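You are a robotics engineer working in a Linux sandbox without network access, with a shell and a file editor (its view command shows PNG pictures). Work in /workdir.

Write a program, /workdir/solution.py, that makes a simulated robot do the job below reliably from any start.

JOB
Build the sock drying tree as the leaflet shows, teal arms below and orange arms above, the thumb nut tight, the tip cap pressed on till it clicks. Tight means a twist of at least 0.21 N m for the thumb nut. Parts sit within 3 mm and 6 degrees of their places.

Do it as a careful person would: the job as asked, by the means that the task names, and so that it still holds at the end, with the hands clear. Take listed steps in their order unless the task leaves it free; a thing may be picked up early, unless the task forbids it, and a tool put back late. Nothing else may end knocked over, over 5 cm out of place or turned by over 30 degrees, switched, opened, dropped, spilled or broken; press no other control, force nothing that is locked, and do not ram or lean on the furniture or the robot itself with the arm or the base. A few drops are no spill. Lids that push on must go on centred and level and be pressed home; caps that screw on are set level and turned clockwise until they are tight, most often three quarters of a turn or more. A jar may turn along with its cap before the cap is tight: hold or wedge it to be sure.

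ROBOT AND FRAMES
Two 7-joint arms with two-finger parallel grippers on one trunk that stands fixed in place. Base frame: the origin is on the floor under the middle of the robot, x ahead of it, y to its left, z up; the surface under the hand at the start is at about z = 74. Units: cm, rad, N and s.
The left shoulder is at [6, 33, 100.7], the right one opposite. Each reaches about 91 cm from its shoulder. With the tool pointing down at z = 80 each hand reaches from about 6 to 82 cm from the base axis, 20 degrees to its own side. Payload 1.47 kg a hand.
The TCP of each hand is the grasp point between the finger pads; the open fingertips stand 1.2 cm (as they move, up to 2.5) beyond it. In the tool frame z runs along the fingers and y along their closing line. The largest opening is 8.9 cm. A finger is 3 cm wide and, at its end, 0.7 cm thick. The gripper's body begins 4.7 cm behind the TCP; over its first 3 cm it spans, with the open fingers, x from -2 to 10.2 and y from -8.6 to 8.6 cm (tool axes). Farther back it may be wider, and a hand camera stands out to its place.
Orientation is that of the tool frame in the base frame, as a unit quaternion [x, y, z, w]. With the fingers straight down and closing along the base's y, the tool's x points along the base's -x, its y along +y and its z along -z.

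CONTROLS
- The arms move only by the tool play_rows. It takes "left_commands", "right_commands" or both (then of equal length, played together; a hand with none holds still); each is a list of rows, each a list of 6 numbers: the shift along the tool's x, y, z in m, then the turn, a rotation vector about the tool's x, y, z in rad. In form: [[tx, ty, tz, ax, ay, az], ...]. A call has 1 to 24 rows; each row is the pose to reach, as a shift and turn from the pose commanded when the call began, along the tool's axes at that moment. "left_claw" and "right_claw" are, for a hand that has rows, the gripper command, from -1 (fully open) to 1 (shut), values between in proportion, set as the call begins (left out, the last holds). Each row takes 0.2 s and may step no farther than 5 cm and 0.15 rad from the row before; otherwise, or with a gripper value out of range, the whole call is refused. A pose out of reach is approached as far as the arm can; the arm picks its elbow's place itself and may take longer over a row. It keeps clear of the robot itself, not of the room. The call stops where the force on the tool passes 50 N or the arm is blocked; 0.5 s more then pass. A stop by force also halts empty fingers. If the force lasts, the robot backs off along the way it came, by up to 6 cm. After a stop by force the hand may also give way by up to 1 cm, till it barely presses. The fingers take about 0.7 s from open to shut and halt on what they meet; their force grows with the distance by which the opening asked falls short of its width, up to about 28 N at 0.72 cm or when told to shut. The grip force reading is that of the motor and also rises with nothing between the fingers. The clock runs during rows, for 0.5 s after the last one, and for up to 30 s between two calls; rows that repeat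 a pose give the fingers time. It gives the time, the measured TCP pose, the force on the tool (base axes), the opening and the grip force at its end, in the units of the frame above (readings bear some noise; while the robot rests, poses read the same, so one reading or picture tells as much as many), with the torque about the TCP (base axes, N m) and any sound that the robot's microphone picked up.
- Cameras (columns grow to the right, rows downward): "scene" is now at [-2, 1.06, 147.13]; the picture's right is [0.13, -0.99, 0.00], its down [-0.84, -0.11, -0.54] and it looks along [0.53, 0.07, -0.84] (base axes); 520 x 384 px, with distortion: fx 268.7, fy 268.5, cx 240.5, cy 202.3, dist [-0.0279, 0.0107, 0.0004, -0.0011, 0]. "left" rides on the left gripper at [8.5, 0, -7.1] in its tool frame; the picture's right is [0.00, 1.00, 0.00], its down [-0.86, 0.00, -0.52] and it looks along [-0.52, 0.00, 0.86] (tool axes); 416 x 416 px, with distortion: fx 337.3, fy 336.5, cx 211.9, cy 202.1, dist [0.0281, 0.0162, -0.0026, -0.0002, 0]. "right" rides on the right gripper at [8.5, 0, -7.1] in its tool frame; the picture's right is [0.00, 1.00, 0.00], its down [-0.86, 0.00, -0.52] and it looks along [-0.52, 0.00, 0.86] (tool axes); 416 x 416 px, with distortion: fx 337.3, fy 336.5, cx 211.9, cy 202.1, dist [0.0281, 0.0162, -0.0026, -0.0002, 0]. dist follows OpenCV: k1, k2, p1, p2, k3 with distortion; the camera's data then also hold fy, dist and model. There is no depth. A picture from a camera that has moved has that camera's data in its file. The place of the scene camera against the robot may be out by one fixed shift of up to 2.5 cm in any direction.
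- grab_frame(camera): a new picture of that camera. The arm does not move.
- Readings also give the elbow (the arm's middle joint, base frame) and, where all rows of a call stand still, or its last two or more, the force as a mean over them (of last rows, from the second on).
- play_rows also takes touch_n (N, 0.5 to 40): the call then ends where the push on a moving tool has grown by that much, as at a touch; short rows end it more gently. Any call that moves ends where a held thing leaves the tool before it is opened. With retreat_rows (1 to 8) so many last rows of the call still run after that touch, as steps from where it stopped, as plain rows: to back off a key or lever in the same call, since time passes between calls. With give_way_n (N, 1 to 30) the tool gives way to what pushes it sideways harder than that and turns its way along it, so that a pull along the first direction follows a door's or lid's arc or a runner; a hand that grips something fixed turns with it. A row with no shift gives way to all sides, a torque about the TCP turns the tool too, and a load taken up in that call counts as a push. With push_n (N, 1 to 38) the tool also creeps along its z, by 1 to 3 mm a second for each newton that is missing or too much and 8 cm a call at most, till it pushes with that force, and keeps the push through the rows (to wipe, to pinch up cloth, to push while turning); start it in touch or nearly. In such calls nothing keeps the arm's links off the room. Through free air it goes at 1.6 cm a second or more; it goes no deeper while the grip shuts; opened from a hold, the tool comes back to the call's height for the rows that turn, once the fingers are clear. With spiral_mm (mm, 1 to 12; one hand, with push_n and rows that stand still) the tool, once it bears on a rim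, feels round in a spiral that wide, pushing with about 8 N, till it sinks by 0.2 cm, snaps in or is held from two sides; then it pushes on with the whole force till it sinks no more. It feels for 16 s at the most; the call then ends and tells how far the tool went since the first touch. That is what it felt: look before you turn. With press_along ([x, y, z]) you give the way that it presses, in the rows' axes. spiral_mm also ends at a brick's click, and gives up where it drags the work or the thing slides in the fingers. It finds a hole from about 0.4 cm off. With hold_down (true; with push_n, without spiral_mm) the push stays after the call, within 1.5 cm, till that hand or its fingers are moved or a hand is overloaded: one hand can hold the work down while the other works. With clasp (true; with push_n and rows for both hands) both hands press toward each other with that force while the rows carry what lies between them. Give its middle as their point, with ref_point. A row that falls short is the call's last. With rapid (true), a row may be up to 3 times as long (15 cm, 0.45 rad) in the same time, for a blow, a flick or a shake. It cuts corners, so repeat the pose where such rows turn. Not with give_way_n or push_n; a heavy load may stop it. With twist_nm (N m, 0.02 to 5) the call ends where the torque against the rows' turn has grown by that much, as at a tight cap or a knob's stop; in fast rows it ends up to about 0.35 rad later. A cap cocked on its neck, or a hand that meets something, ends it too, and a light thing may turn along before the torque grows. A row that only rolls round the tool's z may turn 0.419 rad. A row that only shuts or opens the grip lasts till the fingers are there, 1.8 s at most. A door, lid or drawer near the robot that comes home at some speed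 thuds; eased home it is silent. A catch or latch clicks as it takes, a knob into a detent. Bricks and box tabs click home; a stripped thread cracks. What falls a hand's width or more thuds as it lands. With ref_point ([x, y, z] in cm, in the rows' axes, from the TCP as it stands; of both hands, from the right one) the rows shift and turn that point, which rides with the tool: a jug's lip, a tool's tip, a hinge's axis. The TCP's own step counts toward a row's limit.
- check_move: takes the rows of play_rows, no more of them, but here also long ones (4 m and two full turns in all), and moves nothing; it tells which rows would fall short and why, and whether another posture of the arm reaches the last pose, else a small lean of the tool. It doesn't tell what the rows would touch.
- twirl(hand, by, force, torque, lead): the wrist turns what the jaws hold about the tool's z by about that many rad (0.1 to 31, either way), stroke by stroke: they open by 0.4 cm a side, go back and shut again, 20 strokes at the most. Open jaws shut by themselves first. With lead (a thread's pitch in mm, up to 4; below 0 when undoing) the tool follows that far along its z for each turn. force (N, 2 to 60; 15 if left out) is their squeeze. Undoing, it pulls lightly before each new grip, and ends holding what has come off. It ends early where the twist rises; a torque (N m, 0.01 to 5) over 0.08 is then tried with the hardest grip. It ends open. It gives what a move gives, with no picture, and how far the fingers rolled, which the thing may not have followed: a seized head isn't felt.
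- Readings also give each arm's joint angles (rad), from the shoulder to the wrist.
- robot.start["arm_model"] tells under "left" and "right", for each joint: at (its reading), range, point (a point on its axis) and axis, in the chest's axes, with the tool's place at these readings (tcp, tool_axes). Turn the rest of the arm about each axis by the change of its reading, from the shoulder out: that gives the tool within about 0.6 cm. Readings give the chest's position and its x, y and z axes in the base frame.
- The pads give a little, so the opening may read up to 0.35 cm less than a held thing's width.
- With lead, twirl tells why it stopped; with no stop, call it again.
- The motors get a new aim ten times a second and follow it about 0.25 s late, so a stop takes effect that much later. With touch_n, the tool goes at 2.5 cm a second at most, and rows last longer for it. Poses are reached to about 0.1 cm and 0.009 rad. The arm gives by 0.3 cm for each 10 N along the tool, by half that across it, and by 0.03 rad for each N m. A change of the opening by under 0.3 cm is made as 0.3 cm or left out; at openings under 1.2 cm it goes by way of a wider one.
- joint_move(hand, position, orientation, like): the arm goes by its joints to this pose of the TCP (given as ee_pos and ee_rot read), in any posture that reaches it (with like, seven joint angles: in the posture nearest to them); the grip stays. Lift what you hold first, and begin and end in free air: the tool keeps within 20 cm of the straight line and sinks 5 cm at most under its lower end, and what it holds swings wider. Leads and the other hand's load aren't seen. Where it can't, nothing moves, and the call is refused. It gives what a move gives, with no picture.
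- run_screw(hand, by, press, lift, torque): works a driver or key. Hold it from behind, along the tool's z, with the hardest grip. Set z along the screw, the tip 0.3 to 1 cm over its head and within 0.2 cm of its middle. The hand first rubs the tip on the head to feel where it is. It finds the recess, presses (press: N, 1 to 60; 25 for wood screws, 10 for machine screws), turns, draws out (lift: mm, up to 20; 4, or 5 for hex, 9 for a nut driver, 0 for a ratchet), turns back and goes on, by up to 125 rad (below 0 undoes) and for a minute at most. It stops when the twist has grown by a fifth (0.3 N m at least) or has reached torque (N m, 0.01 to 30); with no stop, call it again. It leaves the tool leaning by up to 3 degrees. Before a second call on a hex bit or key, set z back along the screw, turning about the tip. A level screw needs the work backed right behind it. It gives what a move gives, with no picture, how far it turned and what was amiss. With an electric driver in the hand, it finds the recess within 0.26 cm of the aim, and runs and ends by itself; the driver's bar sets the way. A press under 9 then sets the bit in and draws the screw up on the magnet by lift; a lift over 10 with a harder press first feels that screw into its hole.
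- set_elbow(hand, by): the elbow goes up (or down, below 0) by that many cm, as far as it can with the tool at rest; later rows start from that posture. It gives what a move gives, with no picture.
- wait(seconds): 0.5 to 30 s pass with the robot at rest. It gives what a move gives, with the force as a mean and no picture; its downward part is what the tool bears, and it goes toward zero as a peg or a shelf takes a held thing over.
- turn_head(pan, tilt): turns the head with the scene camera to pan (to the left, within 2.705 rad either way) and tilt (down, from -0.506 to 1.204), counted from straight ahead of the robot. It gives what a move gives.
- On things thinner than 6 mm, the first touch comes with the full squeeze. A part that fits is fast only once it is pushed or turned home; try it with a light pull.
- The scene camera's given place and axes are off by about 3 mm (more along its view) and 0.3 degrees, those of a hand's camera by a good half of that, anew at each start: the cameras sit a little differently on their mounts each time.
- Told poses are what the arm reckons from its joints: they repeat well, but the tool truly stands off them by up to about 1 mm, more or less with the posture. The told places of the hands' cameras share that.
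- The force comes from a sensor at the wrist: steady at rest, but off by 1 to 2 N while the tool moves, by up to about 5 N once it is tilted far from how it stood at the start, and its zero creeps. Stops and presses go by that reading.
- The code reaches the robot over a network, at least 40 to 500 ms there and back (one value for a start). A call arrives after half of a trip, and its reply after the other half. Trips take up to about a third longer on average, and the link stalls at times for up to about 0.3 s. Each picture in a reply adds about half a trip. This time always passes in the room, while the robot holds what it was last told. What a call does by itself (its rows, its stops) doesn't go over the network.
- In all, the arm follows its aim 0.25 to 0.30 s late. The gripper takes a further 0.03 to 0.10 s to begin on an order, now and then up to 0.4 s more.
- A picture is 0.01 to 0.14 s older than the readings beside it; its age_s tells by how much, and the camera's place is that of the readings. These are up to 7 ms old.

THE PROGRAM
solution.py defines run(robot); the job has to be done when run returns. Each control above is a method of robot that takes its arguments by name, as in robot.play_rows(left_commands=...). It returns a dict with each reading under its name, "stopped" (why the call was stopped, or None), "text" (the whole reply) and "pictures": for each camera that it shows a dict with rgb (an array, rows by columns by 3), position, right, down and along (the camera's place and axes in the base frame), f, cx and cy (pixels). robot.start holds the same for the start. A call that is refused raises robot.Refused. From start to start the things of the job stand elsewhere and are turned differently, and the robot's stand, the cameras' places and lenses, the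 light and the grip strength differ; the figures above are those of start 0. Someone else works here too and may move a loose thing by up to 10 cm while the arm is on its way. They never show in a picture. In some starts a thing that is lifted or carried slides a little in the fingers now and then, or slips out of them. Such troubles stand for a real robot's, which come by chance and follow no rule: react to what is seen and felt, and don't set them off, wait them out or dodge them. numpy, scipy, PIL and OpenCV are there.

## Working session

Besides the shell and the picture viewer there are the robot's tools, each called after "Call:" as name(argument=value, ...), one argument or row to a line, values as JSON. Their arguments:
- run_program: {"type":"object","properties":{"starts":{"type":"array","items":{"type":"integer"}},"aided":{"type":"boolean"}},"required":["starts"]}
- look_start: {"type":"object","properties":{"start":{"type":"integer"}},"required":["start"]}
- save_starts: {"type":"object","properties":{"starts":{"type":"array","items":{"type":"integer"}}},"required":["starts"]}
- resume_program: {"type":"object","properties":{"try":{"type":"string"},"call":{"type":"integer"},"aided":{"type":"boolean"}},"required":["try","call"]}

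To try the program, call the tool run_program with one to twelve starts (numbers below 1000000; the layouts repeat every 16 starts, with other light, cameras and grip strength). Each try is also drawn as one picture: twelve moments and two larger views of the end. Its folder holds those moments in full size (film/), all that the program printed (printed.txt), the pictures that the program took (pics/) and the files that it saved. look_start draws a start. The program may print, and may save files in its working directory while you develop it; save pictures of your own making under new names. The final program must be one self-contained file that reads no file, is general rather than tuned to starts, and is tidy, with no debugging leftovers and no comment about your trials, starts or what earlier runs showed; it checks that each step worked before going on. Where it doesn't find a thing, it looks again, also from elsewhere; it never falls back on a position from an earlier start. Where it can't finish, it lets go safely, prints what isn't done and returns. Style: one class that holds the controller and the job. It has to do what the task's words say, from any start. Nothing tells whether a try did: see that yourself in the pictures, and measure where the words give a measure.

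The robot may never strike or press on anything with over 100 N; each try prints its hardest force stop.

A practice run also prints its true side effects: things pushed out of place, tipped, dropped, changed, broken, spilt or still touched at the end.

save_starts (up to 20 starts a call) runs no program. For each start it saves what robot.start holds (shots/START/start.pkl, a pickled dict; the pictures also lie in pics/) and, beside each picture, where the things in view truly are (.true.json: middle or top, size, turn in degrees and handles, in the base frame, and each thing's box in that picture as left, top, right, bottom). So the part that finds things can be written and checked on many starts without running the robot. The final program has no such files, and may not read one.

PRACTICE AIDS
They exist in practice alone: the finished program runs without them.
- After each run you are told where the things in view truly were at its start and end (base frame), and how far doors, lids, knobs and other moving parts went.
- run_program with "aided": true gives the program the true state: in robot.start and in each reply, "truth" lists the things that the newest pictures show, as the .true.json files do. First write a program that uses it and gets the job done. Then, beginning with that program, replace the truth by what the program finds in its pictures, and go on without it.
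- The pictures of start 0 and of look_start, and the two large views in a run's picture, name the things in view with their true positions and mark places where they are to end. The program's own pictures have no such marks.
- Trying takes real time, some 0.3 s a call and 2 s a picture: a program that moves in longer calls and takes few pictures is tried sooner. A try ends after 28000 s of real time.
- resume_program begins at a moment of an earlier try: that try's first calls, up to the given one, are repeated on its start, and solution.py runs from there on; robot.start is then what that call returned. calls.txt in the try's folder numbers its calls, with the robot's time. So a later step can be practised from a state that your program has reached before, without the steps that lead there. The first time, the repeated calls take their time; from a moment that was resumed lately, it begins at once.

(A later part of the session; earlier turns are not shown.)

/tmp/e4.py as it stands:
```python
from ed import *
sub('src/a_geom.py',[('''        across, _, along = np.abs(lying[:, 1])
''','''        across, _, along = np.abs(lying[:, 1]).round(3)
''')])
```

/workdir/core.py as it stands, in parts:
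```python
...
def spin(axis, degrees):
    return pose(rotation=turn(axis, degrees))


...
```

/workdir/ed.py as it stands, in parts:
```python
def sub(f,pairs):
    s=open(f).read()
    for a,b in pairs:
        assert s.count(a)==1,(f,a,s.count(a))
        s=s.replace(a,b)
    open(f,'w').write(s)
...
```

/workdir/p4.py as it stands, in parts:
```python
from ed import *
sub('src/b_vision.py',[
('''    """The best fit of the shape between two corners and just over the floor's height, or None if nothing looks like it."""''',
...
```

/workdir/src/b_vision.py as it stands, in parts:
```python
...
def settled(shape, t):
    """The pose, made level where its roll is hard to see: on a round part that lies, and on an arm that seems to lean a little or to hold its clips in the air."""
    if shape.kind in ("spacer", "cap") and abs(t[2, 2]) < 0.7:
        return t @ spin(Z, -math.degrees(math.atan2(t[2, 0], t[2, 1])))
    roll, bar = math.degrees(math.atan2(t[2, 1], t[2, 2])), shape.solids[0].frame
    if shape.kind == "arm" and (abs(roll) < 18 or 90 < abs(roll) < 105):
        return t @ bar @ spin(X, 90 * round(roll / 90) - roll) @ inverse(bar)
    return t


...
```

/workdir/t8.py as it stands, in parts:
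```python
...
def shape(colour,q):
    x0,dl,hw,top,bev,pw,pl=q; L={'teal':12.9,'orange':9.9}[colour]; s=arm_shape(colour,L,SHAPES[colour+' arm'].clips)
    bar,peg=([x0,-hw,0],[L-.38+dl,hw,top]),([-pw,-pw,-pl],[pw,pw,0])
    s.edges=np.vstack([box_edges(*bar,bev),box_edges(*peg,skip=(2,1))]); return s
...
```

```bash
cd /workdir && cat src/c_motion.py src/d_setup.py src/z_run.py
```

```text
class SockTree:
    """The controller of both arms and the job that they do."""

    def __init__(self, robot):
        self.robot = robot
        self.reply = robot.start
        self.model = robot.start["arm_model"]
        self.chest = pose(robot.start["chest position"], np.array(robot.start["chest axes"]).T)
        self.aim = {hand: self.tool(hand) for hand in SIDE}
        self.mount = {hand: inverse(self.tool(hand)) @ make_view(robot.start["pictures"][hand]).told for hand in SIDE}
        self.mount_error = {hand: np.eye(4) for hand in SIDE}
        self.held = {hand: None for hand in SIDE}
        self.white = {}
        self.ground = [block([-80, -120, 60], [150, 120, BOARD_TOP + POLE_TOP + 0.5])]
        self.room = [s for hand in SIDE for s in placed([drum(9, -40, 11)], self.chest @ pose(self.model[hand]["point"][0]))]
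        self.room += placed([drum(8, -40, 55)], self.chest @ pose(-X * 5))
        self.leaflet = []
        self.board = self.stand = None
        self.parts = [Record(name=name, shape=SHAPES[name], pose=None, seat=None, seen=False, fitted=False, misses=[]) for name in STEPS]
        self.clicks, self.twist_borne = 0, 0.0
        self.random = np.random.default_rng(0)

    # ---------------------------------------------------------------- readings

    def tool(self, hand):
        return pose(self.reply[hand + "_ee_pos"], Rotation.from_quat(self.reply[hand + "_ee_rot"]).as_matrix())

    def joints(self, hand):
        return np.array(self.reply[hand + "_joint angles"])

    def gap(self, hand):
        return self.reply[hand + "_finger_gap"]

    def force(self, hand):
        return np.array(self.reply[hand + "_contact_force"])

    # -------------------------------------------------------------- kinematics

    def forward(self, hand, joints):
        """The tool's pose at these joint angles, and a point and the axis of each joint."""
        model, t, points, axes = self.model[hand], self.chest, [], []
        for point, axis, change in zip(np.array(model["point"]), np.array(model["axis"]), joints - model["at"]):
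            points.append(apply(t, point))
            axes.append(t[:3, :3] @ axis)
            rotation = cv2.Rodrigues(axis * change)[0]
            t = t @ pose(point - rotation @ point, rotation)
        return t @ pose(model["tcp"], np.array(model["tool_axes"]).T), np.array(points), np.array(axes)

    def solve(self, hand, goal, joints):
        """The joint angles for the goal that are come to from these, or None if it is out of reach."""
        ends = np.array(self.model[hand]["range"]).T
        low, high = ends + [[0.12], [-0.12]]
        low[3], high[3] = 0.55, 2.7
        low, high, joints = np.where(joints < low, ends[0] - 0.02, low), np.where(joints > high, ends[1] + 0.02, high), joints.copy()
        for _ in range(40):
            t, points, axes = self.forward(hand, joints)
            error = (step_between(t, goal).reshape(2, 3) @ t[:3, :3].T).ravel() / [30, 30, 30, 1, 1, 1]
            if np.linalg.norm(error) < 0.003:
                joints[6] = (joints[6] + math.pi) % (2 * math.pi) - math.pi
                return joints if low[6] < joints[6] < high[6] else None
            jacobian = np.vstack([np.cross(axes, t[:3, 3] - points).T / 30, axes.T])
            roll = error[3:] @ axes[6]
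            if abs(roll) > 0.5:
                joints[6] += roll
                continue
            change = jacobian.T @ np.linalg.solve(jacobian @ jacobian.T + 0.002 * np.eye(6), error)
            joints += change / max(1, np.abs(change).max() / 0.25)
            joints[:6] = joints[:6].clip(low[:6], high[:6])
        return None

    def easy_posture(self, hand, goal):
        """The joint angles for the goal with the elbow up."""
        model = self.model[hand]
        x, y, _ = apply(inverse(self.chest) @ goal, [0, 0, -24.7]) - model["point"][0]
        return self.solve(hand, goal, np.array([math.atan2(y, max(x, 10)) * model["axis"][0][2], -0.2, 0, 2.0, 0, 1.35, -2.5]))

    def arm_balls(self, hand, joints):
        """The elbow, the forearm, which bulges to one side at both its ends, and the wrist."""
        tool, points, axes = self.forward(hand, joints)
        forearm = points[5] - np.array([[25, 0], [21, 0], [17, 0], [13, 0], [9, 4], [5, 5], [0, 4.5], [0, -1]]) @ axes[4:6]
        wrist = [*np.linspace(points[5], apply(tool, -Z * 24.7), 4), *apply(tool, np.linspace(-Z * 26.5, -Z * 17, 5))]
        return np.array([[*points[3], 11], [*(forearm[0] - 6 * axes[3]), 6], *([*centre, 5] for centre in [*forearm, *wrist])])

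    # ---------------------------------------------------------------- planning

    def things(self, *without):
        """The solids of the stand, the leaflet and the parts, wherever they are."""
        solids = ([] if self.stand is None else placed(STAND.solids, self.stand)) + self.leaflet
        for part in self.parts:
            if part.pose is not None and not any(part is other for other in without):
                solids += placed(part.shape.solids, part.pose)
        return solids

    def screens(self, part):
        """All that may hide the part in a picture or be taken for it. The tray's floor is taken only for grey and white."""
        return self.things(part)[0 if part.shape.colour in ("grey", "white") else 1:]

    def world(self, hand, *without):
        """All that this hand must keep clear of."""
        other, part = OTHER[hand], self.held[OTHER[hand]]
        load = [] if part is None or part.pose is not None else placed(part.shape.solids, part.grip)
        points = self.forward(other, self.joints(other))[1]
        links = [rod(points[1] - Z * 27, points[1], 10), rod(points[1], points[3], 10), rod(points[3], points[5], 8)]
        return stack(self.ground + self.room + self.things(*without) + links + placed(hand_solids(self.gap(other)) + load, self.aim[other]))

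    def load_balls(self, hand):
        """The hand and what it holds, in the tool frame."""
        balls, part = hand_balls(self.gap(hand)), self.held[hand]
        return balls if part is None else np.vstack([balls, moved(part.shape.balls, part.grip)])

    def sweep(self, hand, start, end):
        """The tool's poses on the way between two postures, close enough for one row each."""
        count = 1
        while True:
            poses = [self.forward(hand, q)[0] for q in np.linspace(start, end, count + 1)]
            worst = max(max(distance / 3.5, angle / 7.2) for distance, angle in map(apart, poses, poses[1:]))
            if worst <= 1:
                return poses[1:]
            count = math.ceil(count * worst)

    def detours(self, hand, start, goal):
        """Lists of poses to go by, the simplest first."""
        shoulder = self.forward(hand, self.joints(hand))[1][0]

        def over(t, z, inward):
            position = t[:3, 3] + unit((shoulder - t[:3, 3]) * [1, 1, 0]) * inward
            return pose([*position[:2], max(z, position[2])], t[:3, :3])

        yield []
        for z, inward in itertools.product((92, 100, 106, 112), (0, 8)):
            yield from ([over(start, z, inward)], [over(goal, z, inward)], [over(start, z, inward), over(goal, z, inward)])
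        for back in (6, 12):
            near = [t @ pose(-Z * back) for t in (start, goal)]
            yield [near[0], *(over(t, 108, 0) for t in near), near[1]]
        for distance, heading in itertools.product((4, 9, 14), range(0, 360, 30)):
            near = pose(turn(Z, heading) @ X * distance) @ start
            yield [near, over(near, 108, 0), over(goal, 108, 0)]
        for _ in range(60):
            near = [pose(self.random.uniform([-8, -8, 0], [8, 8, 8])) @ t @ pose(-Z * self.random.uniform(0, 8)) for t in (start, goal)]
            high = [over(t, self.random.uniform(100, 116), self.random.uniform(0, 15)) for t in near]
            yield [near[0], *high, near[1]]

    def routes(self, hand, start, posture, goal):
        """Lists of poses that lead the hand and its load through free air from the start, with the arm in this posture, to the goal."""
        world, load = self.world(hand), self.load_balls(hand)
        ends = [(t[:3, 3], clearance(moved(load, t), world)) for t in (start, goal)]
        if ends[1][1] < 0.2 or self.solve(hand, goal, posture) is None and self.easy_posture(hand, goal) is None:
            return

        def free(t, spare):
            margin = min(spare, *(gap - 0.3 + 0.15 * np.linalg.norm(t[:3, 3] - end) for end, gap in ends))
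            return clearance(moved(load, t), world) > margin

        for spare, stops in itertools.product((1.5, 0.6), self.detours(hand, start, goal)):
            joints, path = posture, []
            for stop in [*stops, goal]:
                target = self.solve(hand, stop, joints)
                if target is None:
                    break
                poses = self.sweep(hand, joints, target)
                if not all(free(t, spare) for t in poses):
                    break
                joints, path = target, path + poses + [stop]
            else:
                postures = self.drift(hand, path, posture)
                if len(postures) > len(path) and self.arm_clear(hand, postures, world):
                    yield path

    def route(self, hand, goal):
        """The simplest route on which the robot itself finds that the arm gets through, or None."""
        for path in itertools.islice(self.routes(hand, self.aim[hand], self.joints(hand), goal), 6):
            steps = [step_between(self.aim[hand], t) for t in path[::-math.ceil(len(path) / 24)][::-1]]
            try:
                verdict = self.robot.check_move(**{hand + "_commands": as_rows(steps)})["text"]
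            except self.robot.Refused:
                self.note("check refused", at=goal[:3, 3])
                continue
            if "short" not in verdict:
                return path
            self.note("out of reach", at=goal[:3, 3], rows=len(steps), text=verdict)
        return None

    def drift(self, hand, path, joints=None):
        """The arm's posture now, or the one given, and those that it drifts to as it follows the path, as far as it reaches."""
        postures = [self.joints(hand) if joints is None else joints]
        for t in path:
            joints = self.solve(hand, t, postures[-1])
            if joints is None:
                break
            postures.append(joints)
        return postures

    def arm_clear(self, hand, postures, world):
        """Tells whether the arm stays clear, or comes clear, as it goes through these postures."""
        least = clearance(self.arm_balls(hand, postures[0]), world) - 0.3
        return all(clearance(self.arm_balls(hand, q), world) > min(0, least + 0.25 * k) for k, q in enumerate(postures))

    # ------------------------------------------------------------------ motion

    def send(self, hand, steps, gap=None, **options):
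        """Plays steps from the hand's aim as one call; tells whether the tool got to the last one."""
        call = {hand + "_commands": as_rows(steps), **options}
        if gap is not None:
            call[hand + "_claw"] = float(np.clip(1 - 2 * gap / WIDEST, -1, 1))
        self.reply = self.robot.play_rows(**call)
        self.clicks += sum(line.startswith("heard") and ("snap" in line or "click" in line) for line in self.reply["text"].splitlines())
        goal = self.aim[hand] @ step_pose(steps[-1])
        distance, angle = apart(self.tool(hand), goal)
        in_step = not self.reply["stopped"] and "push_n" not in options and distance < 0.17 and angle < 1
        self.aim[hand] = goal if in_step else self.tool(hand)
        return not self.reply["stopped"] and distance < 0.4 and angle < 2

    def play(self, hand, poses, gap=None, **options):
        """Moves the tool through the poses; tells whether it got to the last one."""
        return all(self.send(hand, [step_between(self.aim[hand], t) for t in poses[first:first + 22]], gap, **options)
                   for first in range(0, len(poses), 22))

    def roll(self, hand, angle, pitch=0.0, **options):
        """Turns the tool about its own axis, along a thread of this pitch."""
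        count = max(1, math.ceil(abs(angle) / 0.4))
        return self.send(hand, [[0, 0, pitch * a / (2 * math.pi), 0, 0, a] for a in np.linspace(0, angle, count + 1)[1:]], **options)

    def trim(self, hand, goal):
        """Goes to the goal, and makes up for what the readings say is missing."""
        if not self.line(hand, goal):
            return False
        error = goal[:3, 3] - self.tool(hand)[:3, 3]
        return np.abs(error[:2]).max() < 0.055 or self.shift(hand, error)

    def line(self, hand, goal, pace=3.0, **options):
        return self.play(hand, straight(self.aim[hand], goal, pace), **options)

    def shift(self, hand, offset, pace=3.0, **options):
        return self.line(hand, pose(offset) @ self.aim[hand], pace, **options)

    def set_gap(self, hand, gap):
        if abs(self.gap(hand) - gap) > 0.3 or gap == 0:
            self.play(hand, [self.aim[hand]] * 3, gap)

    def follow(self, hand, path):
        """Plays the path for as long as the arm's true posture allows. Where the upper arm is twisted the elbow may swing either way, so it goes by short pieces there."""
        while path:
            count = 5 if any(abs(posture[2]) > 1.25 for posture in self.drift(hand, path[:22])) else 22
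            piece, path = path[:count], path[count:]
            if not self.play(hand, piece) or not self.arm_clear(hand, self.drift(hand, path), self.world(hand)):
                self.note("follow ended", left=len(path), joints=self.joints(hand))
                return False
        return True

    def travel(self, hand, goal):
        """Takes the hand to the goal on a checked path; tells whether it got there."""
        for _ in range(3):
            path = self.route(hand, goal)
            if path is None and self.relax(hand):
                path = self.route(hand, goal)
            if path is None and self.come_near(hand, goal):
                path = self.route(hand, goal)
            if path is None:
                return False
            if self.follow(hand, path):
                return True
            if self.reply["stopped"]:
                return False
        return False

    def come_near(self, hand, goal):
        """Goes to a place high over the goal from which the arm in its easy posture gets there; tells whether it did."""
        for roll in (50, -50):
            stage = pose(Z * max(0, 112 - goal[2, 3])) @ goal @ spin(Z, roll)
            posture = self.easy_posture(hand, stage)
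            if posture is not None and any(self.routes(hand, stage, posture, goal)) and (path := self.route(hand, stage)):
                self.note("come near", at=goal[:3, 3])
                if not self.follow(hand, path):
                    return False
                self.relax(hand)
                return True
        return False

    def relax(self, hand):
        """Brings the elbow back to its easy place if there is room for it; tells whether it did."""
        t = self.aim[hand]
        posture = self.easy_posture(hand, t)
        if posture is None or not 0.2 < np.abs(posture - self.joints(hand)).max() < 3:
            return False
        world, load = self.world(hand), self.load_balls(hand)
        least = min(2, clearance(self.arm_balls(hand, self.joints(hand)), world) - 0.3)
        for q in np.linspace(self.joints(hand), posture, 12):
            if clearance(moved(load, self.forward(hand, q)[0]), world) < 2 or clearance(self.arm_balls(hand, q), world) < least:
                return False
        try:
            self.reply = self.robot.joint_move(hand=hand, position=t[:3, 3].tolist(), like=posture.tolist(),
                                               orientation=Rotation.from_matrix(t[:3, :3]).as_quat().tolist())
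        except self.robot.Refused:
            return False
        return True

    def park(self, hand):
        """Takes the hand out of the way, if need be by way of a high place where its elbow has room to swing."""
        home = pose([40, SIDE[hand] * 42, 112], turn(Z, SIDE[hand] * 60) @ DOWN)
        for _ in range(4):
            if apart(self.aim[hand], home)[0] < 1 or self.travel(hand, home):
                break
            x, y, z, heading = self.random.uniform([32, 0, 114, 10], [44, 30, 122, 110])
            self.travel(hand, pose([x, SIDE[hand] * y, z], turn(Z, SIDE[hand] * heading) @ DOWN))
            self.note("unstick", hand=hand, joints=self.joints(hand), at=self.tool(hand)[:3, 3])
        self.relax(hand)

    # ----------------------------------------------------------------- looking

    def look(self, camera):
        """A picture, which knows where the fingers and what they hold are in the way."""
        view = make_view(self.robot.grab_frame(camera=camera)["pictures"][camera])
        if camera in SIDE:
            view.hand, view.tool = camera, view.told @ inverse(self.mount[camera])
            view.frame = view.told @ self.mount_error[camera]
            view.fingers = placed([block(np.subtract(low, 0.08), np.add(high, 0.08)) for low, high in finger_boxes(self.gap(camera))], view.tool)
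            if self.held[camera] is not None:
                view.load = placed(self.held[camera].shape.solids, view.tool @ self.held[camera].grip)
            if camera in self.white:
                sort_colours(view, self.white[camera])
        return view

    def viewpoint(self, hand, target, distance, heading, slant, aside=8.0):
        """The tool pose at which the camera sees the target from this heading, slanting from straight down."""
        sight = turn(Z, heading) @ turn(Y, -slant)
        camera = pose(target + sight @ Z * distance, sight @ turn(Y, -aside) @ np.array([Y, X, -Z]).T)
        return camera @ inverse(self.mount[hand])

    def view_of(self, hand, target, distance, heading, slant, strict=False, flaw=lambda eye: 0):
        """A picture of the target from about this heading or its opposite or, unless strict, from any other; or None.

        The camera's places with the least flaw are tried first.
        """
        swings = [0, 25, -25, 180, 155, -155, 50, -50, 130, -130] + ([] if strict else [90, -90])
        tools = [self.viewpoint(hand, target, distance * nearer, heading + swing, slant) for swing in swings for nearer in (1, 0.85, 1.25)]
        for tool in sorted(tools, key=lambda tool: flaw((tool @ self.mount[hand])[:3, 3])):
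            if self.travel(hand, tool):
                return self.look(hand)
        return None

    def find_stand(self):
        """Clears the view and finds the foot with the scene camera."""
        for hand in SIDE:
            self.shift(hand, Z * max(1, 110 - self.aim[hand][2, 3]))
        for hand in SIDE:
            self.park(hand)
        for pan, tilt in ((0, 1.0), (0.3, 0.9), (-0.3, 0.9)):
            self.reply = self.robot.turn_head(pan=pan, tilt=tilt)
            foot = find_foot(self.look("scene"))
            if foot is not None:
                return pose(foot)
        raise RuntimeError("the foot of the tree was not found")

    def calibrate(self, hand):
        """Looks at the stand from all round, and so measures both it and the camera's place on the hand."""
        views, top = [], self.stand[:3, 3] + Z * (POLE_TOP - 1.5)
        for heading, slant, distance in ((0, 20, 24), (40, 45, 22), (90, 20, 17), (130, 5, 20), (180, 12, 17), (270, 20, 17)):
            if self.travel(hand, self.viewpoint(hand, top, distance, SIDE[hand] * heading, slant, 0)):
                views.append(self.look(hand))
        if len(views) < 3:
            raise RuntimeError(f"the {hand} hand could not look at the stand")
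        foot = find_foot(views[0])
        guess = fit(views, STAND, self.stand if foot is None else pose(foot), [1, 1, 0.1, 0.1, 0.1, 0.1], (24, 16, 10, 6)).pose
        result = fit(views, STAND, guess, [0.3, 0.3, 0.05, 0.1, 0.1, 0.1], (8, 6, 4, 3, 2, 1.5, 1.5), mount_spread=(0.2, 0.23))
        if result.match < 0.6:
            raise RuntimeError("the stand does not look as it should")
        self.mount_error[hand], self.stand = result.mount, pose(result.pose[:3, 3])
        for view in views:
            view.frame = view.told @ result.mount
        self.white[hand] = tray_white(views, self.stand)
        for view in views:
            sort_colours(view, self.white[hand])
        return views

    def scan(self, hand, spots):
        """Pictures from well above of these spots on the hand's side of the board."""
        self.park(OTHER[hand])
        self.set_gap(hand, WIDEST)
        views = [self.view_of(hand, apply(self.board, [x, y * SIDE[hand], 0]), 37, heading * SIDE[hand], slant)
                 for x, y, heading, slant in spots]
        return [view for view in views if view is not None]

    def survey(self):
        """Finds the stand, the leaflet and all parts."""
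        self.stand = self.find_stand()
        self.ground = placed(board_solids(), self.stand)
        self.room += placed(WALLS, self.stand)
        self.leaflet = placed([block([0, -40, 0], [10, 40, 32])], self.stand @ pose([17, 0, -1.2], turn(Y, 30)))
        views = []
        for hand in SIDE:
            self.park(OTHER[hand])
            views += self.calibrate(hand)
            self.board = self.stand
            self.ground = placed(board_solids(), self.board)
            views += self.scan(hand, OUTER_SPOTS)
        self.leaflet = placed(LEAFLET.solids, find_leaflet(views, self.board[:3, 3], placed(STAND.solids, self.stand)))
        self.locate_lost(views)

    def look_again(self):
        """Looks over the whole table, each time from other places, for the parts that are lost."""
        views = []
        for hand in SIDE:
            views += self.scan(hand, np.array(INNER_SPOTS + OUTER_SPOTS) + self.random.uniform(-1, 1, 4) * [2, 2, 20, 6])
        if not self.track_stand(views):
            self.follow_stand("right")
        self.review(views)
        self.locate_lost(views)

    def loose(self):
        return [part for part in self.parts if not part.fitted and not any(part is other for other in self.held.values())]

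    def missing(self):
        """Tells whether a part has gone from its place since the table was last looked over."""
        return any(part.pose is None and part.seen for part in self.loose())

    def review(self, views):
        """Gives up the place of each loose part that the views should show there but don't."""
        for part in self.loose():
            if part.pose is not None:
                images = [evidence(view, part.shape.colour, self.screens(part) + self.ground[2:]) for view in views]
                filled, seen, _ = coverage(views, images, part.shape, part.pose)
                if seen > 2 and filled < 0.4:
                    self.note("review", name=part.name, filled=filled, seen=seen)
                    part.pose = None

    def locate_lost(self, views):
        """Searches for each part that has no place: on the table, then up in the tree."""
        order = ["hub", "arm", "disc", "cap", "nut", "spacer"]
        levels = [part.pose[2, 3] + 0.8 for part in self.fitted() if part.shape.kind == "hub"]
        for part in sorted(self.loose(), key=lambda part: order.index(part.shape.kind)):
            if part.pose is None:
                self.locate(part, views, self.board[:2, 3], (26, 55))
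            for level in levels + [self.stand[2, 3] + LEVELS[len(self.fitted())]] * (part.seat is not None):
                if part.pose is None:
                    self.locate(part, views, self.stand[:2, 3], 16, level)
            part.seen = part.pose is not None

    def locate(self, part, views, middle, reach, floor=TABLE_TOP):
        """Searches the views for the part, around a place on the table; gives the fit, or None."""
        low, high = np.subtract(middle, reach), np.add(middle, reach)
        found = search(views, part.shape, low, high, floor, self.screens(part), stack(self.ground + self.things(part)))
        part.pose = None if found is None else settled(part.shape, found.pose)
        return found

    def fit_stand(self, views, guess, spread, reaches=(6, 4, 3, 2, 1.5)):
        screens = [solid for part in self.fitted() for solid in placed(part.shape.solids, guess @ inverse(self.stand) @ part.pose)]
        return fit(views, STAND, guess, spread, reaches, screens)

    def move_stand(self, t):
        """Takes the stand, with all that is on it, to be at this place and heading on the board."""
        t = pose([*t[:2, 3], self.stand[2, 3]], turn(Z, heading_of(t)))
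        for part in self.fitted():
            part.pose = t @ inverse(self.stand) @ part.pose
        self.stand = t

    def track_stand(self, views):
        """Follows a slight shift of the foot; tells whether the views agree with its place."""
        result = self.fit_stand(views, self.stand, [0.15, 0.15, 0.03, 0.01, 0.01, 0.01], (9, 6, 4, 3, 2, 1.5))
        self.note("stand", match=result.match, count=result.count, shift=result.pose[:3, 3] - self.stand[:3, 3])
        if result.count > 40 and result.match > 0.6:
            self.move_stand(result.pose)
        return result.count <= 40 or result.match > 0.6

    def follow_stand(self, hand):
        """Measures the stand anew after it has been moved. The views are aimed beside it, past what the hand may hold."""
        headings = SIDE[hand] * np.array([20, 120])
        views = [self.view_of(hand, self.stand[:3, 3] + turn(Z, a) @ [0, 6, 14], 34, a, 30) for a in headings]
        views = [view for view in views if view is not None]
        places = [self.stand[:3, 3], *(foot for foot in map(find_foot, views) if foot is not None)]
        rough = [self.fit_stand(views, pose(place, self.stand[:3, :3]), [1, 1, 0.05, 0.05, 0.05, 0.1], (24, 16, 10, 6, 3)) for place in places if views]
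        results = [self.fit_stand(views, start.pose @ spin(Z, a), [0.2, 0.2, 0.03, 0.02, 0.02, 3]) for start in rough for a in range(-36, 37, 12)]
        best = max(results, key=lambda result: result.match - 0.003 * apart(result.pose, self.stand)[1], default=None)
        self.note("follow", match=best and best.match, step=step_between(self.stand, best.pose if best else self.stand))
        if best is not None and best.match > 0.55:
            turned = apart(best.pose, self.stand)[1] > 6
            self.move_stand(best.pose if turned else pose(best.pose[:3, 3], self.stand[:3, :3]))


def run(robot):
    tree = SockTree(robot)
    try:
        tree.build()
    except Exception as trouble:
        print(f"Stopped: {trouble}")
    tree.finish()
```

```bash
cd /workdir && cat lg.sh; cat dev.py | head -120; cat e4.py; diff -r src_bak7 src | grep -c '^[<>]'
```

```text
#!/bin/bash
# unusual lines of a run's log
grep -v "^ST\|stand match=0.[6-9]\|stand match=1\|confirm step\|^    \|grip views=. match=0.[6-9]\|grip views=. match=1\| sink got\| touch caught\|stroke left\| arm match=0.[5-9]\| arm match=1\|heard: thud\|twirl why=st rose\|^   [a-z]* [a-z]* .*\] .* [0-9]*$\| push force\|heard: snap\|follow match=0.[6-9]" runs/$1/log.txt | sed 's/why=.*//' | cut -c1-${2:-140}
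import pickle,time
np.set_printoptions(suppress=True,precision=2,linewidth=220)
T0=time.time()
class Dev(SockTree):
    n=0; truth=[]; SAVE=True
    def look(s,camera,tag=''):
        g=s.robot.grab_frame; box={}
        class R:
            def grab_frame(_,camera): box['r']=g(camera=camera); return box['r']
        rb=s.robot; s.robot=R()
        try: v=SockTree.look(s,camera)
        finally: s.robot=rb
        s.truth=box['r'].get('truth') or []
        if s.SAVE:
            p=dict(box['r']['pictures'][camera]); p.update(fitted=len(s.fitted()),held=s.held.get(camera) and (s.held[camera].name,s.held[camera].grip),stand=s.stand,truth=s.truth,hand=v.hand,white=s.white.get(camera),frame=v.frame,fingers=v.fingers,tool=getattr(v,'tool',None),t=s.reply['t'])
            pickle.dump(p,open(f'{s.n:03d}_{camera}{tag}.pkl','wb'))
        v.n=s.n; s.n+=1
        return v
    def rep(s,h,tag):
        l=s.reply; print(tag,l['t'],l[h+'_ee_pos'],'F',l[h+'_contact_force'],'T',l[h+'_wrist_torque'],'gap',l[h+'_finger_gap'],l[h+'_finger_force'],(l['stopped'] or '')[:110],[x for x in l['text'].split('\n') if not x.startswith(('left_','right_','chest','head','t:','left joints','right joints','stopped'))])
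    def note(s,tag,**k):
        def f(n,v):
            if n in('step','change','error'): v=np.array(v)*[1,1,1,57.3,57.3,57.3]
            if n=='text': return v[v.find('short:'):][:260]
            if isinstance(v,str): return v[20:90] if len(v)>30 else v
            if isinstance(v,(tuple,list,np.ndarray)): return '['+' '.join(f'{float(x):.2f}'.rstrip('0').rstrip('.') for x in v)+']'
            return f'{v:.2f}' if isinstance(v,float) else str(v)
        print(f' {time.time()-T0:.0f}/{time.process_time():.0f}',tag,' '.join(f'{n}={f(n,v)}' for n,v in k.items()))
    def send(s,hand,steps,gap=None,**o):
        Q=s.drift(hand,[s.aim[hand]@step_pose(x) for x in steps])[1:]
        ok=SockTree.send(s,hand,steps,gap,**o)
        if ok and len(Q)==len(steps):
            e=np.linalg.norm(s.arm_balls(hand,Q[-1])-s.arm_balls(hand,s.joints(hand)),axis=1)
            if e[2:].max()>1.5: print('   DRIFT',hand,s.robot.k,len(steps),e[0].round(1),e[2:].max().round(1),e[7:].max().round(1),Q[-1],s.joints(hand))
        if not ok and not {'touch_n','push_n','twist_nm'}&set(o): print('   PLAY failed',hand,s.robot.k,(s.reply['stopped'] or 'short')[:150],s.tool(hand)[:3,3],'gap',s.gap(hand))
        for x in s.reply['text'].split('\n'):
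            if x.startswith('heard'): print('  ',x,s.robot.k)
        return ok
    def travel(s,hand,goal):
        t=time.process_time(); ok=SockTree.travel(s,hand,goal)
        if time.process_time()-t>3: print('   slow travel',ok,round(time.process_time()-t),goal[:3,3])
        return ok
    def add(s,name):
        p=SockTree.add(s,name); show(s,p); print(f'== {len(s.fitted())} t={s.reply["t"]} calls={s.robot.k}')
        try: save(s,str(len(s.fitted())))
        except Exception as e: print(e)
        return p
    def tr(s,name):
        for t in s.truth:
            if name in t['name']: print('   truth',t['name'],t['centre'],t['yaw'],t['tilt'])
class Counter:
    def __init__(s,r): s.r=r; s.k=0; s.start=r.start; s.Refused=r.Refused
    def __getattr__(s,name):
        f=getattr(s.r,name)
        def g(**kw):
            s.k+=1; r=f(**kw)
            for x in r.get('text','').split('\n'):
                if any(w in x for w in('leant','ramm','struck','bump','blocked')) and name!='check_move': print('  LEAN',s.k,name,x[:140],r.get('left_ee_pos'),r.get('right_ee_pos'))
            return r
        return g
def save(s,tag):
    d={k:v for k,v in s.__dict__.items() if k!='robot'}; d['reply']={k:v for k,v in s.reply.items() if k!='pictures'}
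    pickle.dump((s.robot.k,d),open(f'state_{tag}.pk','wb'))
def restore(robot,f):
    s=Dev.__new__(Dev); k,d=pickle.load(open(f,'rb')); s.__dict__.update(d); s.robot=Counter(robot); s.robot.k=k
    for p in s.parts: p.shape=SHAPES[p.name]
    return s
def dstep(a,b): return step_between(a,b)*[1,1,1,57.3,57.3,57.3]
def show(s,p):
    sh=p.shape; c=apply(p.pose,[sh.length/2-.31,0,-.94]) if sh.kind=='arm' else p.pose[:3,3]
    T=[t for t in s.truth if all(w in t['name'] for w in p.name.split())]
    t=min(T,key=lambda t:np.linalg.norm(c-t['centre'])) if T else None
    print('   ',p.name,c,'yaw %.1f tilt %.1f'%(math.degrees(math.atan2(p.pose[1,0],p.pose[0,0])),math.degrees(math.acos(min(1,abs(p.pose[2,2]))))),'| truth',t and (t['centre'],t['yaw'],t['tilt']))
def tree(s):
    for t in s.truth:
        if abs(t['centre'][0]-s.stand[0,3])<12 and abs(t['centre'][1]-s.stand[1,3])<12 and t['centre'][2]>80: print('  ',t['name'],np.array(t['centre'])-s.stand[:3,3]*[1,1,0],t['yaw'],t['tilt'])
import traceback,sys,io
def run(robot):
    log=open('log.txt','w',buffering=1); out=sys.stdout; sys.stdout=log
    s=Dev(Counter(robot)); err=''
    try: s.build()
    except Exception: err=traceback.format_exc(); print(err)
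    try:
        s.follow_stand('left' if s.aim['left'][1,3]<40 else 'right'); tree(s)
    except Exception: print(traceback.format_exc())
    sys.stdout=out; s.finish(); print(err[-300:],f'real {time.time()-T0:.0f} cpu {time.process_time():.0f} twist {s.twist_borne:.2f}')
68
```

```bash
cd /workdir && ./lg.sh 041_start81 200 | grep -v "^==\|foot heading\| sides errors\|turned\|twists\|slow travel" | head -60
```

```text
 339/60 pick name=long spacer hand=right at=[57.71 17.52 75.41] grasp=[-0 -1.81 0.49] tilt=75 cost=5.54
 349/60 arm in the way joints=[0.58 0.92 0.42 1.21 -0.65 0.97 -1.98]
 449/94 pick name=long spacer hand=right at=[57.7 17.53 75.4] grasp=[-0 -1.61 1.26] tilt=75 cost=6.67
 460/94 arm in the way joints=[0.56 0.92 0.46 1.24 -0.69 0.97 -1.95]
 486/101 pick name=long spacer hand=right at=[57.71 17.53 75.39] grasp=[-0 -1.81 0.49] tilt=75 cost=7.76
 496/101 close failed error=[-2.92 -0.12 7.16 157.04 -0.28 40.13] force=[-0.2 0.1 -0.6] stop=None
   PLAY failed right 128 short [56.02 17.3  81.14] gap 4.64
 554/116 unstick hand=right joints=[0.89 1.34 0.16 0.39 -0.56 1.52 0.95] at=[56.02 17.3 81.14]
 602/128 unstick hand=right joints=[0.89 1.34 0.16 0.39 -0.56 1.52 0.95] at=[56.02 17.3 81.14]
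 645/141 unstick hand=right joints=[0.89 1.34 0.16 0.39 -0.56 1.52 0.95] at=[56.02 17.3 81.14]
 691/155 unstick hand=right joints=[0.89 1.34 0.16 0.39 -0.56 1.52 0.95] at=[56.02 17.3 81.14]
 710/157 out of reach at=[57.8 11.47 92.71] rows=14 text=short: row 10, 11, 12, 13, 14 (row 10: the arm would meet the other arm; short by 4.6 cm and 0.0 rad; another posture of the arm reaches the la
 712/158 come near at=[57.8 11.47 92.71]
 752/170 unstick hand=right joints=[0.9 1.34 0.13 0.39 -0.53 1.52 0.94] at=[55.96 17.28 81.13]
 785/180 unstick hand=right joints=[0.9 1.34 0.13 0.39 -0.53 1.52 0.94] at=[55.96 17.28 81.13]
 810/189 unstick hand=right joints=[0.9 1.34 0.13 0.39 -0.53 1.52 0.94] at=[55.96 17.28 81.13]
 853/201 unstick hand=right joints=[0.9 1.34 0.13 0.39 -0.53 1.52 0.94] at=[55.96 17.28 81.13]
   DRIFT right 144 8 1.4 1.7 0.6 [ 0.76  1.27  0.24  0.36 -0.25  1.51  1.43] [ 0.8   1.22  0.02  0.45 -0.04  1.47  1.4 ]
 876/203 unsure name=long spacer views=2 score=1.10
 893/204 review name=teal hub filled=0.10 seen=18.12
 964/216 pick name=long spacer hand=right at=[57.73 17.52 75.39] grasp=[-0 -1.81 0.49] tilt=75 cost=8.64
 972/216 close failed error=[3.14 -0 6.95 -156.62 -0.13 42.35] force=[0.2 -0.4 0] stop=None
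   PLAY failed right 201 short [56.04 17.36 81.2 ] gap 4.61
 1171/262 pick name=long spacer hand=right at=[57.7 17.5 75.38] grasp=[-0 -1.61 1.26] tilt=75 cost=9.20
 1183/263 close failed error=[-3.03 -0.07 6.69 155.06 -0.52 41.22] force=[0.1 -0.5 0.4] stop=None
   PLAY failed right 221 short [55.13 17.32 80.87] gap 4.61
 1233/276 unstick hand=right joints=[0.92 1.36 0.14 0.37 -0.56 1.55 0.94] at=[55.13 17.32 80.87]
 1270/286 unstick hand=right joints=[0.92 1.36 0.14 0.37 -0.56 1.55 0.94] at=[55.13 17.32 80.87]
 1320/300 unstick hand=right joints=[0.92 1.36 0.14 0.37 -0.56 1.55 0.94] at=[55.13 17.32 80.87]
 1373/313 unstick hand=right joints=[0.92 1.36 0.14 0.37 -0.56 1.55 0.94] at=[55.13 17.32 80.87]
 1430/325 unstick hand=right joints=[0.92 1.35 0.11 0.39 -0.53 1.54 0.94] at=[55.11 17.33 80.88]
 1463/334 unstick hand=right joints=[0.92 1.35 0.11 0.39 -0.53 1.54 0.94] at=[55.11 17.33 80.88]
 1493/345 unstick hand=right joints=[0.92 1.35 0.11 0.39 -0.53 1.54 0.94] at=[55.11 17.33 80.88]
 1517/355 unstick hand=right joints=[0.92 1.35 0.11 0.39 -0.53 1.54 0.94] at=[55.11 17.33 80.88]
 1538/357 unsure name=long spacer views=2 score=0.93
 1697/403 review name=teal hub filled=0.00 seen=18.51
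 1746/415 pick name=long spacer hand=right at=[57.72 17.53 75.4] grasp=[-0.49 -1.81 0] tilt=90 cost=9.91
 1755/415 close failed error=[-0.2 -0.13 6.44 119.71 -0.3 -1.01] force=[0.3 -0.2 0.3] stop=ight hand): the force on the tool passed its limit at 50 N (the readin
  LEAN 287 play_rows the right forearm leant on something, up to 18 N [39.95, 42.0, 111.95] [58.12, 16.5, 80.34]
  LEAN 287 play_rows stopped in row 2 (right hand): the arm was blocked (forearm on something outside); the commanded pose is now the measured one [39.95, 42.0, 111.95] [58.12, 16.5, 80.34]
   PLAY failed right 287 stopped in row 2 (right hand): the arm was blocked (forearm on something outside); the commanded pose is now the measured one [58.12 16.5  80.34] gap 4.61
   DRIFT right 289 5 1.7 1.9 1.2 [-0.38  1.54  1.42  1.72 -0.3   0.24 -2.88] [-0.39  1.6   1.44  1.71 -0.47  0.26 -2.77]
 1816/428 follow ended left=29 joints=[-0.39 1.6 1.44 1.71 -0.47 0.26 -2.77]
 1821/429 unstick hand=right joints=[-1.45 0.38 2.41 1.77 -0.26 1.65 -0.77] at=[35.02 -6.8 115.06]
 1858/445 pick name=long spacer hand=right at=[57.84 19.07 75.4] grasp=[-0 -1.81 0.49] tilt=75 cost=9.72
 1871/445 close failed error=[-3.12 -0.03 7.34 160.83 -0.45 42.02] force=[0.5 -0.2 0.5] stop=None
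   PLAY failed right 317 short [56.11 18.85 81.29] gap 4.61
 1899/453 pick name=long spacer hand=right at=[57.84 19.08 75.4] grasp=[-0 -1.61 1.26] tilt=75 cost=10.32
 1911/454 close failed error=[3.24 -0.05 6.74 -158.94 0.38 43.16] force=[0.4 0.1 0.7] stop=None
   PLAY failed right 336 short [55.28 19.08 81.1 ] gap 4.61
 1939/463 pick name=long spacer hand=right at=[57.84 19.08 75.43] grasp=[-0 -1.81 0.49] tilt=75 cost=11.42
 1950/463 close failed error=[-3.12 -0.07 7.33 160.91 -0.13 41.62] force=[0.8 0.1 -0.1] stop=None
   PLAY failed right 355 short [56.05 19.05 81.39] gap 4.61
 1962/475 unstick hand=right joints=[0.89 1.35 0.16 0.36 -0.52 1.48 0.96] at=[56.05 19.05 81.39]
 1976/487 unstick hand=right joints=[0.89 1.35 0.16 0.36 -0.52 1.48 0.96] at=[56.05 19.05 81.39]
 1990/490 come near at=[40 -42 112]
 2020/499 follow ended left=6 joints=[-0.32 0.6 1.05 1.46 -0.55 1.59 -0.11]
 2035/508 pick name=long spacer hand=right at=[57.85 19.06 75.42] grasp=[-0 -1.61 1.26] tilt=75 cost=12.02
 2047/509 arm in the way joints=[0.66 0.94 0.34 1.15 -0.57 0.97 -2]
 2067/519 pick name=long spacer hand=right at=[57.84 19.06 75.4] grasp=[-0 -1.81 0.49] tilt=75 cost=13.12
```

```bash
cd /workdir && cat ed.py && PYTHONPATH=. python3 - <<'EOF'
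from ed import sub
sub('src/b_vision.py', [('''        return t @ spin(Z, -math.degrees(math.atan2(t[2, 0], t[2, 1])))
''','''        roll = math.degrees(math.atan2(t[2, 0], t[2, 1]))
        return t @ spin(Z, 180 * (shape.kind == "spacer" and abs(roll) > 90) - roll)
''')])
EOF
for r in 84 90; do echo "=== $r"; ./lg.sh 041_start$r 170 | grep -v "pick name\|turned\|twists\|slow travel"; done
```

```text
def sub(f,pairs):
    s=open(f).read()
    for a,b in pairs:
        assert s.count(a)==1,(f,a,s.count(a))
        s=s.replace(a,b)
    open(f,'w').write(s)
def method(f,name,new):
    """replace a whole method (or append after another with name '+after')"""
    import re
    s=open(f).read(); add=name.startswith('+'); name=name.lstrip('+')
    m=re.search(r'^    def '+name+r'\(.*?(?=^    def |^    # ---|\Z)',s,re.S|re.M); assert m,name
    new=new.strip('\n')+'\n'; last=m.end()==len(s)
    body=(m.group(0).rstrip('\n')+'\n\n' if add else '')+(new if new.strip() else '')
    if body and not last: body+='\n'
    open(f,'w').write(s[:m.start()]+body+s[m.end():])
=== 84
== 1 t=184.6 calls=97
 415/54 spiral got=[0.02 0.07 -8.43] 
== 2 t=243.6 calls=124
 482/64 put down name=short spacer at=[37.74 11.16 77.74]
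 551/73 put down name=thumb nut at=[37.67 -14.85 75.91]
== 3 t=424.1 calls=209
== 4 t=494.3 calls=241
 725/88 come near at=[35.08 -1.74 112.1]
 780/96 come near at=[40 -42 112]
== 5 t=606.1 calls=290
== 6 t=683.7 calls=325
 900/105 sides errors=[0.06 0.02 0.01 0.08]
== 7 t=751.7 calls=356
 1283/188 come near at=[37.62 11.15 90.97]
 1316/193 arm in the way joints=[1.66 -0.39 -1.23 2.58 -0.18 0.66 -1.24]
 1766/312 spiral got=[-0.05 -0.06 -10.63] 
== 8 t=1007.9 calls=418
== 9 t=1056.5 calls=443
== 10 t=1165.5 calls=479
 2030/378 follow ended left=24 joints=[-0.29 -0.38 0.33 1.86 0.26 1.44 -0.15]
== 11 t=1258.8 calls=513
== 12 t=1330.7 calls=550
 2240/386 spiral got=[-0.18 0.22 -2.11] 
== 13 t=1406.3 calls=587
 2269/390 foot heading=0.14
 2269/390 sides errors=[-0.23 -0.28 -0.21 -0.24]
 2305/393 foot heading=0.15
 2305/393 sides errors=[0.05 0.04 0.09 0.11]
== 14 t=1498.8 calls=632
== 15 t=1615.4 calls=683
 2559/405 foot heading=0.09
 2559/405 sides errors=[0.22 0.19 0.25 0.26]
 2591/408 foot heading=0.13
 2591/408 sides errors=[-0.04 -0.08 -0 0.01]
 3391/412 foot heading=-0.06
 3391/412 final sides errors=[-0.32 -0.28 -0.27 -0.21] lower=[-0.03 0 -0.01 0.03]
 3438/415 foot heading=0.01
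 3438/415 sides errors=[-0.37 -0.4 -0.29 -0.26]
 3466/418 foot heading=0.53
 3466/418 sides errors=[-0.37 -0.2 -0.28 -0.27]
 3495/421 foot heading=0.58
 3495/421 sides errors=[-0.16 -0.2 -0.29 -0.27]
 3525/424 foot heading=2.23
 3525/424 sides errors=[-0.03 -0.04 -0.16 -0.14]
 3555/427 foot heading=2.88
 3555/427 sides errors=[0.04 0.06 -0.09 -0.07]
 3635/430 foot heading=2.76
 3635/430 final sides errors=[0.08 0.11 -0.07 -0.02] lower=[-0.05 -0 0.05 0]
   PLAY failed right 930 short [ 39.54 -41.89 111.95] gap 8.88
 3638/430 follow ended left=0 joints=[0.01 -0.43 -0.2 2.01 -0.08 1.56 -2.25]
 3647/433 follow ended left=9 joints=[-0.33 -0.19 1.14 1.84 0.01 1.51 -0.87]
 3653/436 follow ended left=9 joints=[-0.37 0.12 1.33 1.73 -0.24 1.55 -0.67]
 3659/438 follow ended left=14 joints=[-0.26 -0.32 1.03 1.89 0.09 1.56 -0.93]
 3736/490 come near at=[33.9 4.14 86.56]
== 16 t=2225.5 calls=976
=== 90
 327/48 arm in the way joints=[0.07 0.07 0.17 2.36 -0.02 0.45 -0.01]
 423/87 arm in the way joints=[0.02 0.12 0.18 2.28 0.25 0.54 -0.79]
 555/124 arm in the way joints=[0.07 0.1 0.23 2.31 -0.31 0.53 -2.33]
== 1 t=307.4 calls=139
 697/138 spiral got=[-0.19 0.1 -3.76] 
 729/138 spiral got=[-0.21 -0.04 -3.75] 
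 748/138 spiral got=[0.18 -0.05 -4.01] 
 769/138 spiral got=[0.4 0.1 -3.86] 
 791/138 spiral got=[0.04 -0.09 -3.94] 
 801/138 spiral got=[-0.17 -0.04 -3.8] 
 819/140 put down name=teal hub at=[45.88 38.15 76.04]
 875/143 spiral got=[-0.01 0.1 -8.6] 
== 2 t=493.9 calls=217
 961/153 put down name=short spacer at=[47.72 -29.78 76.58]
 1013/160 arm in the way joints=[-0.39 -0.72 1.65 2.38 0.55 0.98 0.4]
== 3 t=657.0 calls=297
 1367/230 come near at=[25.13 16.75 112]
== 4 t=754.4 calls=335
== 5 t=840.0 calls=376
== 6 t=911.7 calls=413
 1566/247 sides errors=[0.08 0.08 0.06 0.03]
== 7 t=972.2 calls=447
== 8 t=1020.4 calls=472
== 9 t=1064.6 calls=496
 1714/255 unsure name=orange arm views=2 score=None
== 10 t=1144.6 calls=536
== 11 t=1229.6 calls=573
== 12 t=1297.1 calls=608
== 13 t=1365.0 calls=643
 2054/296 foot heading=0.14
 2054/296 sides errors=[-0.16 -0.22 -0.15 -0.11]
 2090/299 foot heading=0.37
 2090/299 sides errors=[0.05 0.01 0 0.05]
 2106/303 arm in the way joints=[-0.4 0.45 0.36 1.91 0.21 1.2 0.62]
== 14 t=1491.1 calls=707
 2273/316 spiral got=[-0.06 -0.01 -2.96] 
== 15 t=1657.3 calls=772
 2561/319 foot heading=-0.27
 2561/319 sides errors=[-0.23 0.03 -0.03 -0.54]
 2591/322 foot heading=0.14
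 2591/322 sides errors=[-0.22 0.06 -0.05 -0.05]
 2616/325 foot heading=0.28
 2616/325 sides errors=[-0.03 0.07 -0.05 -0.02]
 2696/327 foot heading=-0.01
 2696/327 final sides errors=[-0.04 0.05 -0.06 -0.02] lower=[-0 0.01 -0.03 0]
   PLAY failed right 848 short [27.27 10.52 83.65] gap 3.85
 2812/374 follow ended left=0 joints=[0.39 0.24 0.79 2.27 -0.64 0.65 -1.75]
   PLAY failed right 850 short [27.49 10.07 82.74] gap 3.76
 2819/374 follow ended left=0 joints=[0.38 0.25 0.77 2.3 -0.66 0.6 -1.74]
 2847/374 stand match=0.45 count=125 shift=[-0.19 -0.19 -0]
== 16 t=1890.7 calls=877
```

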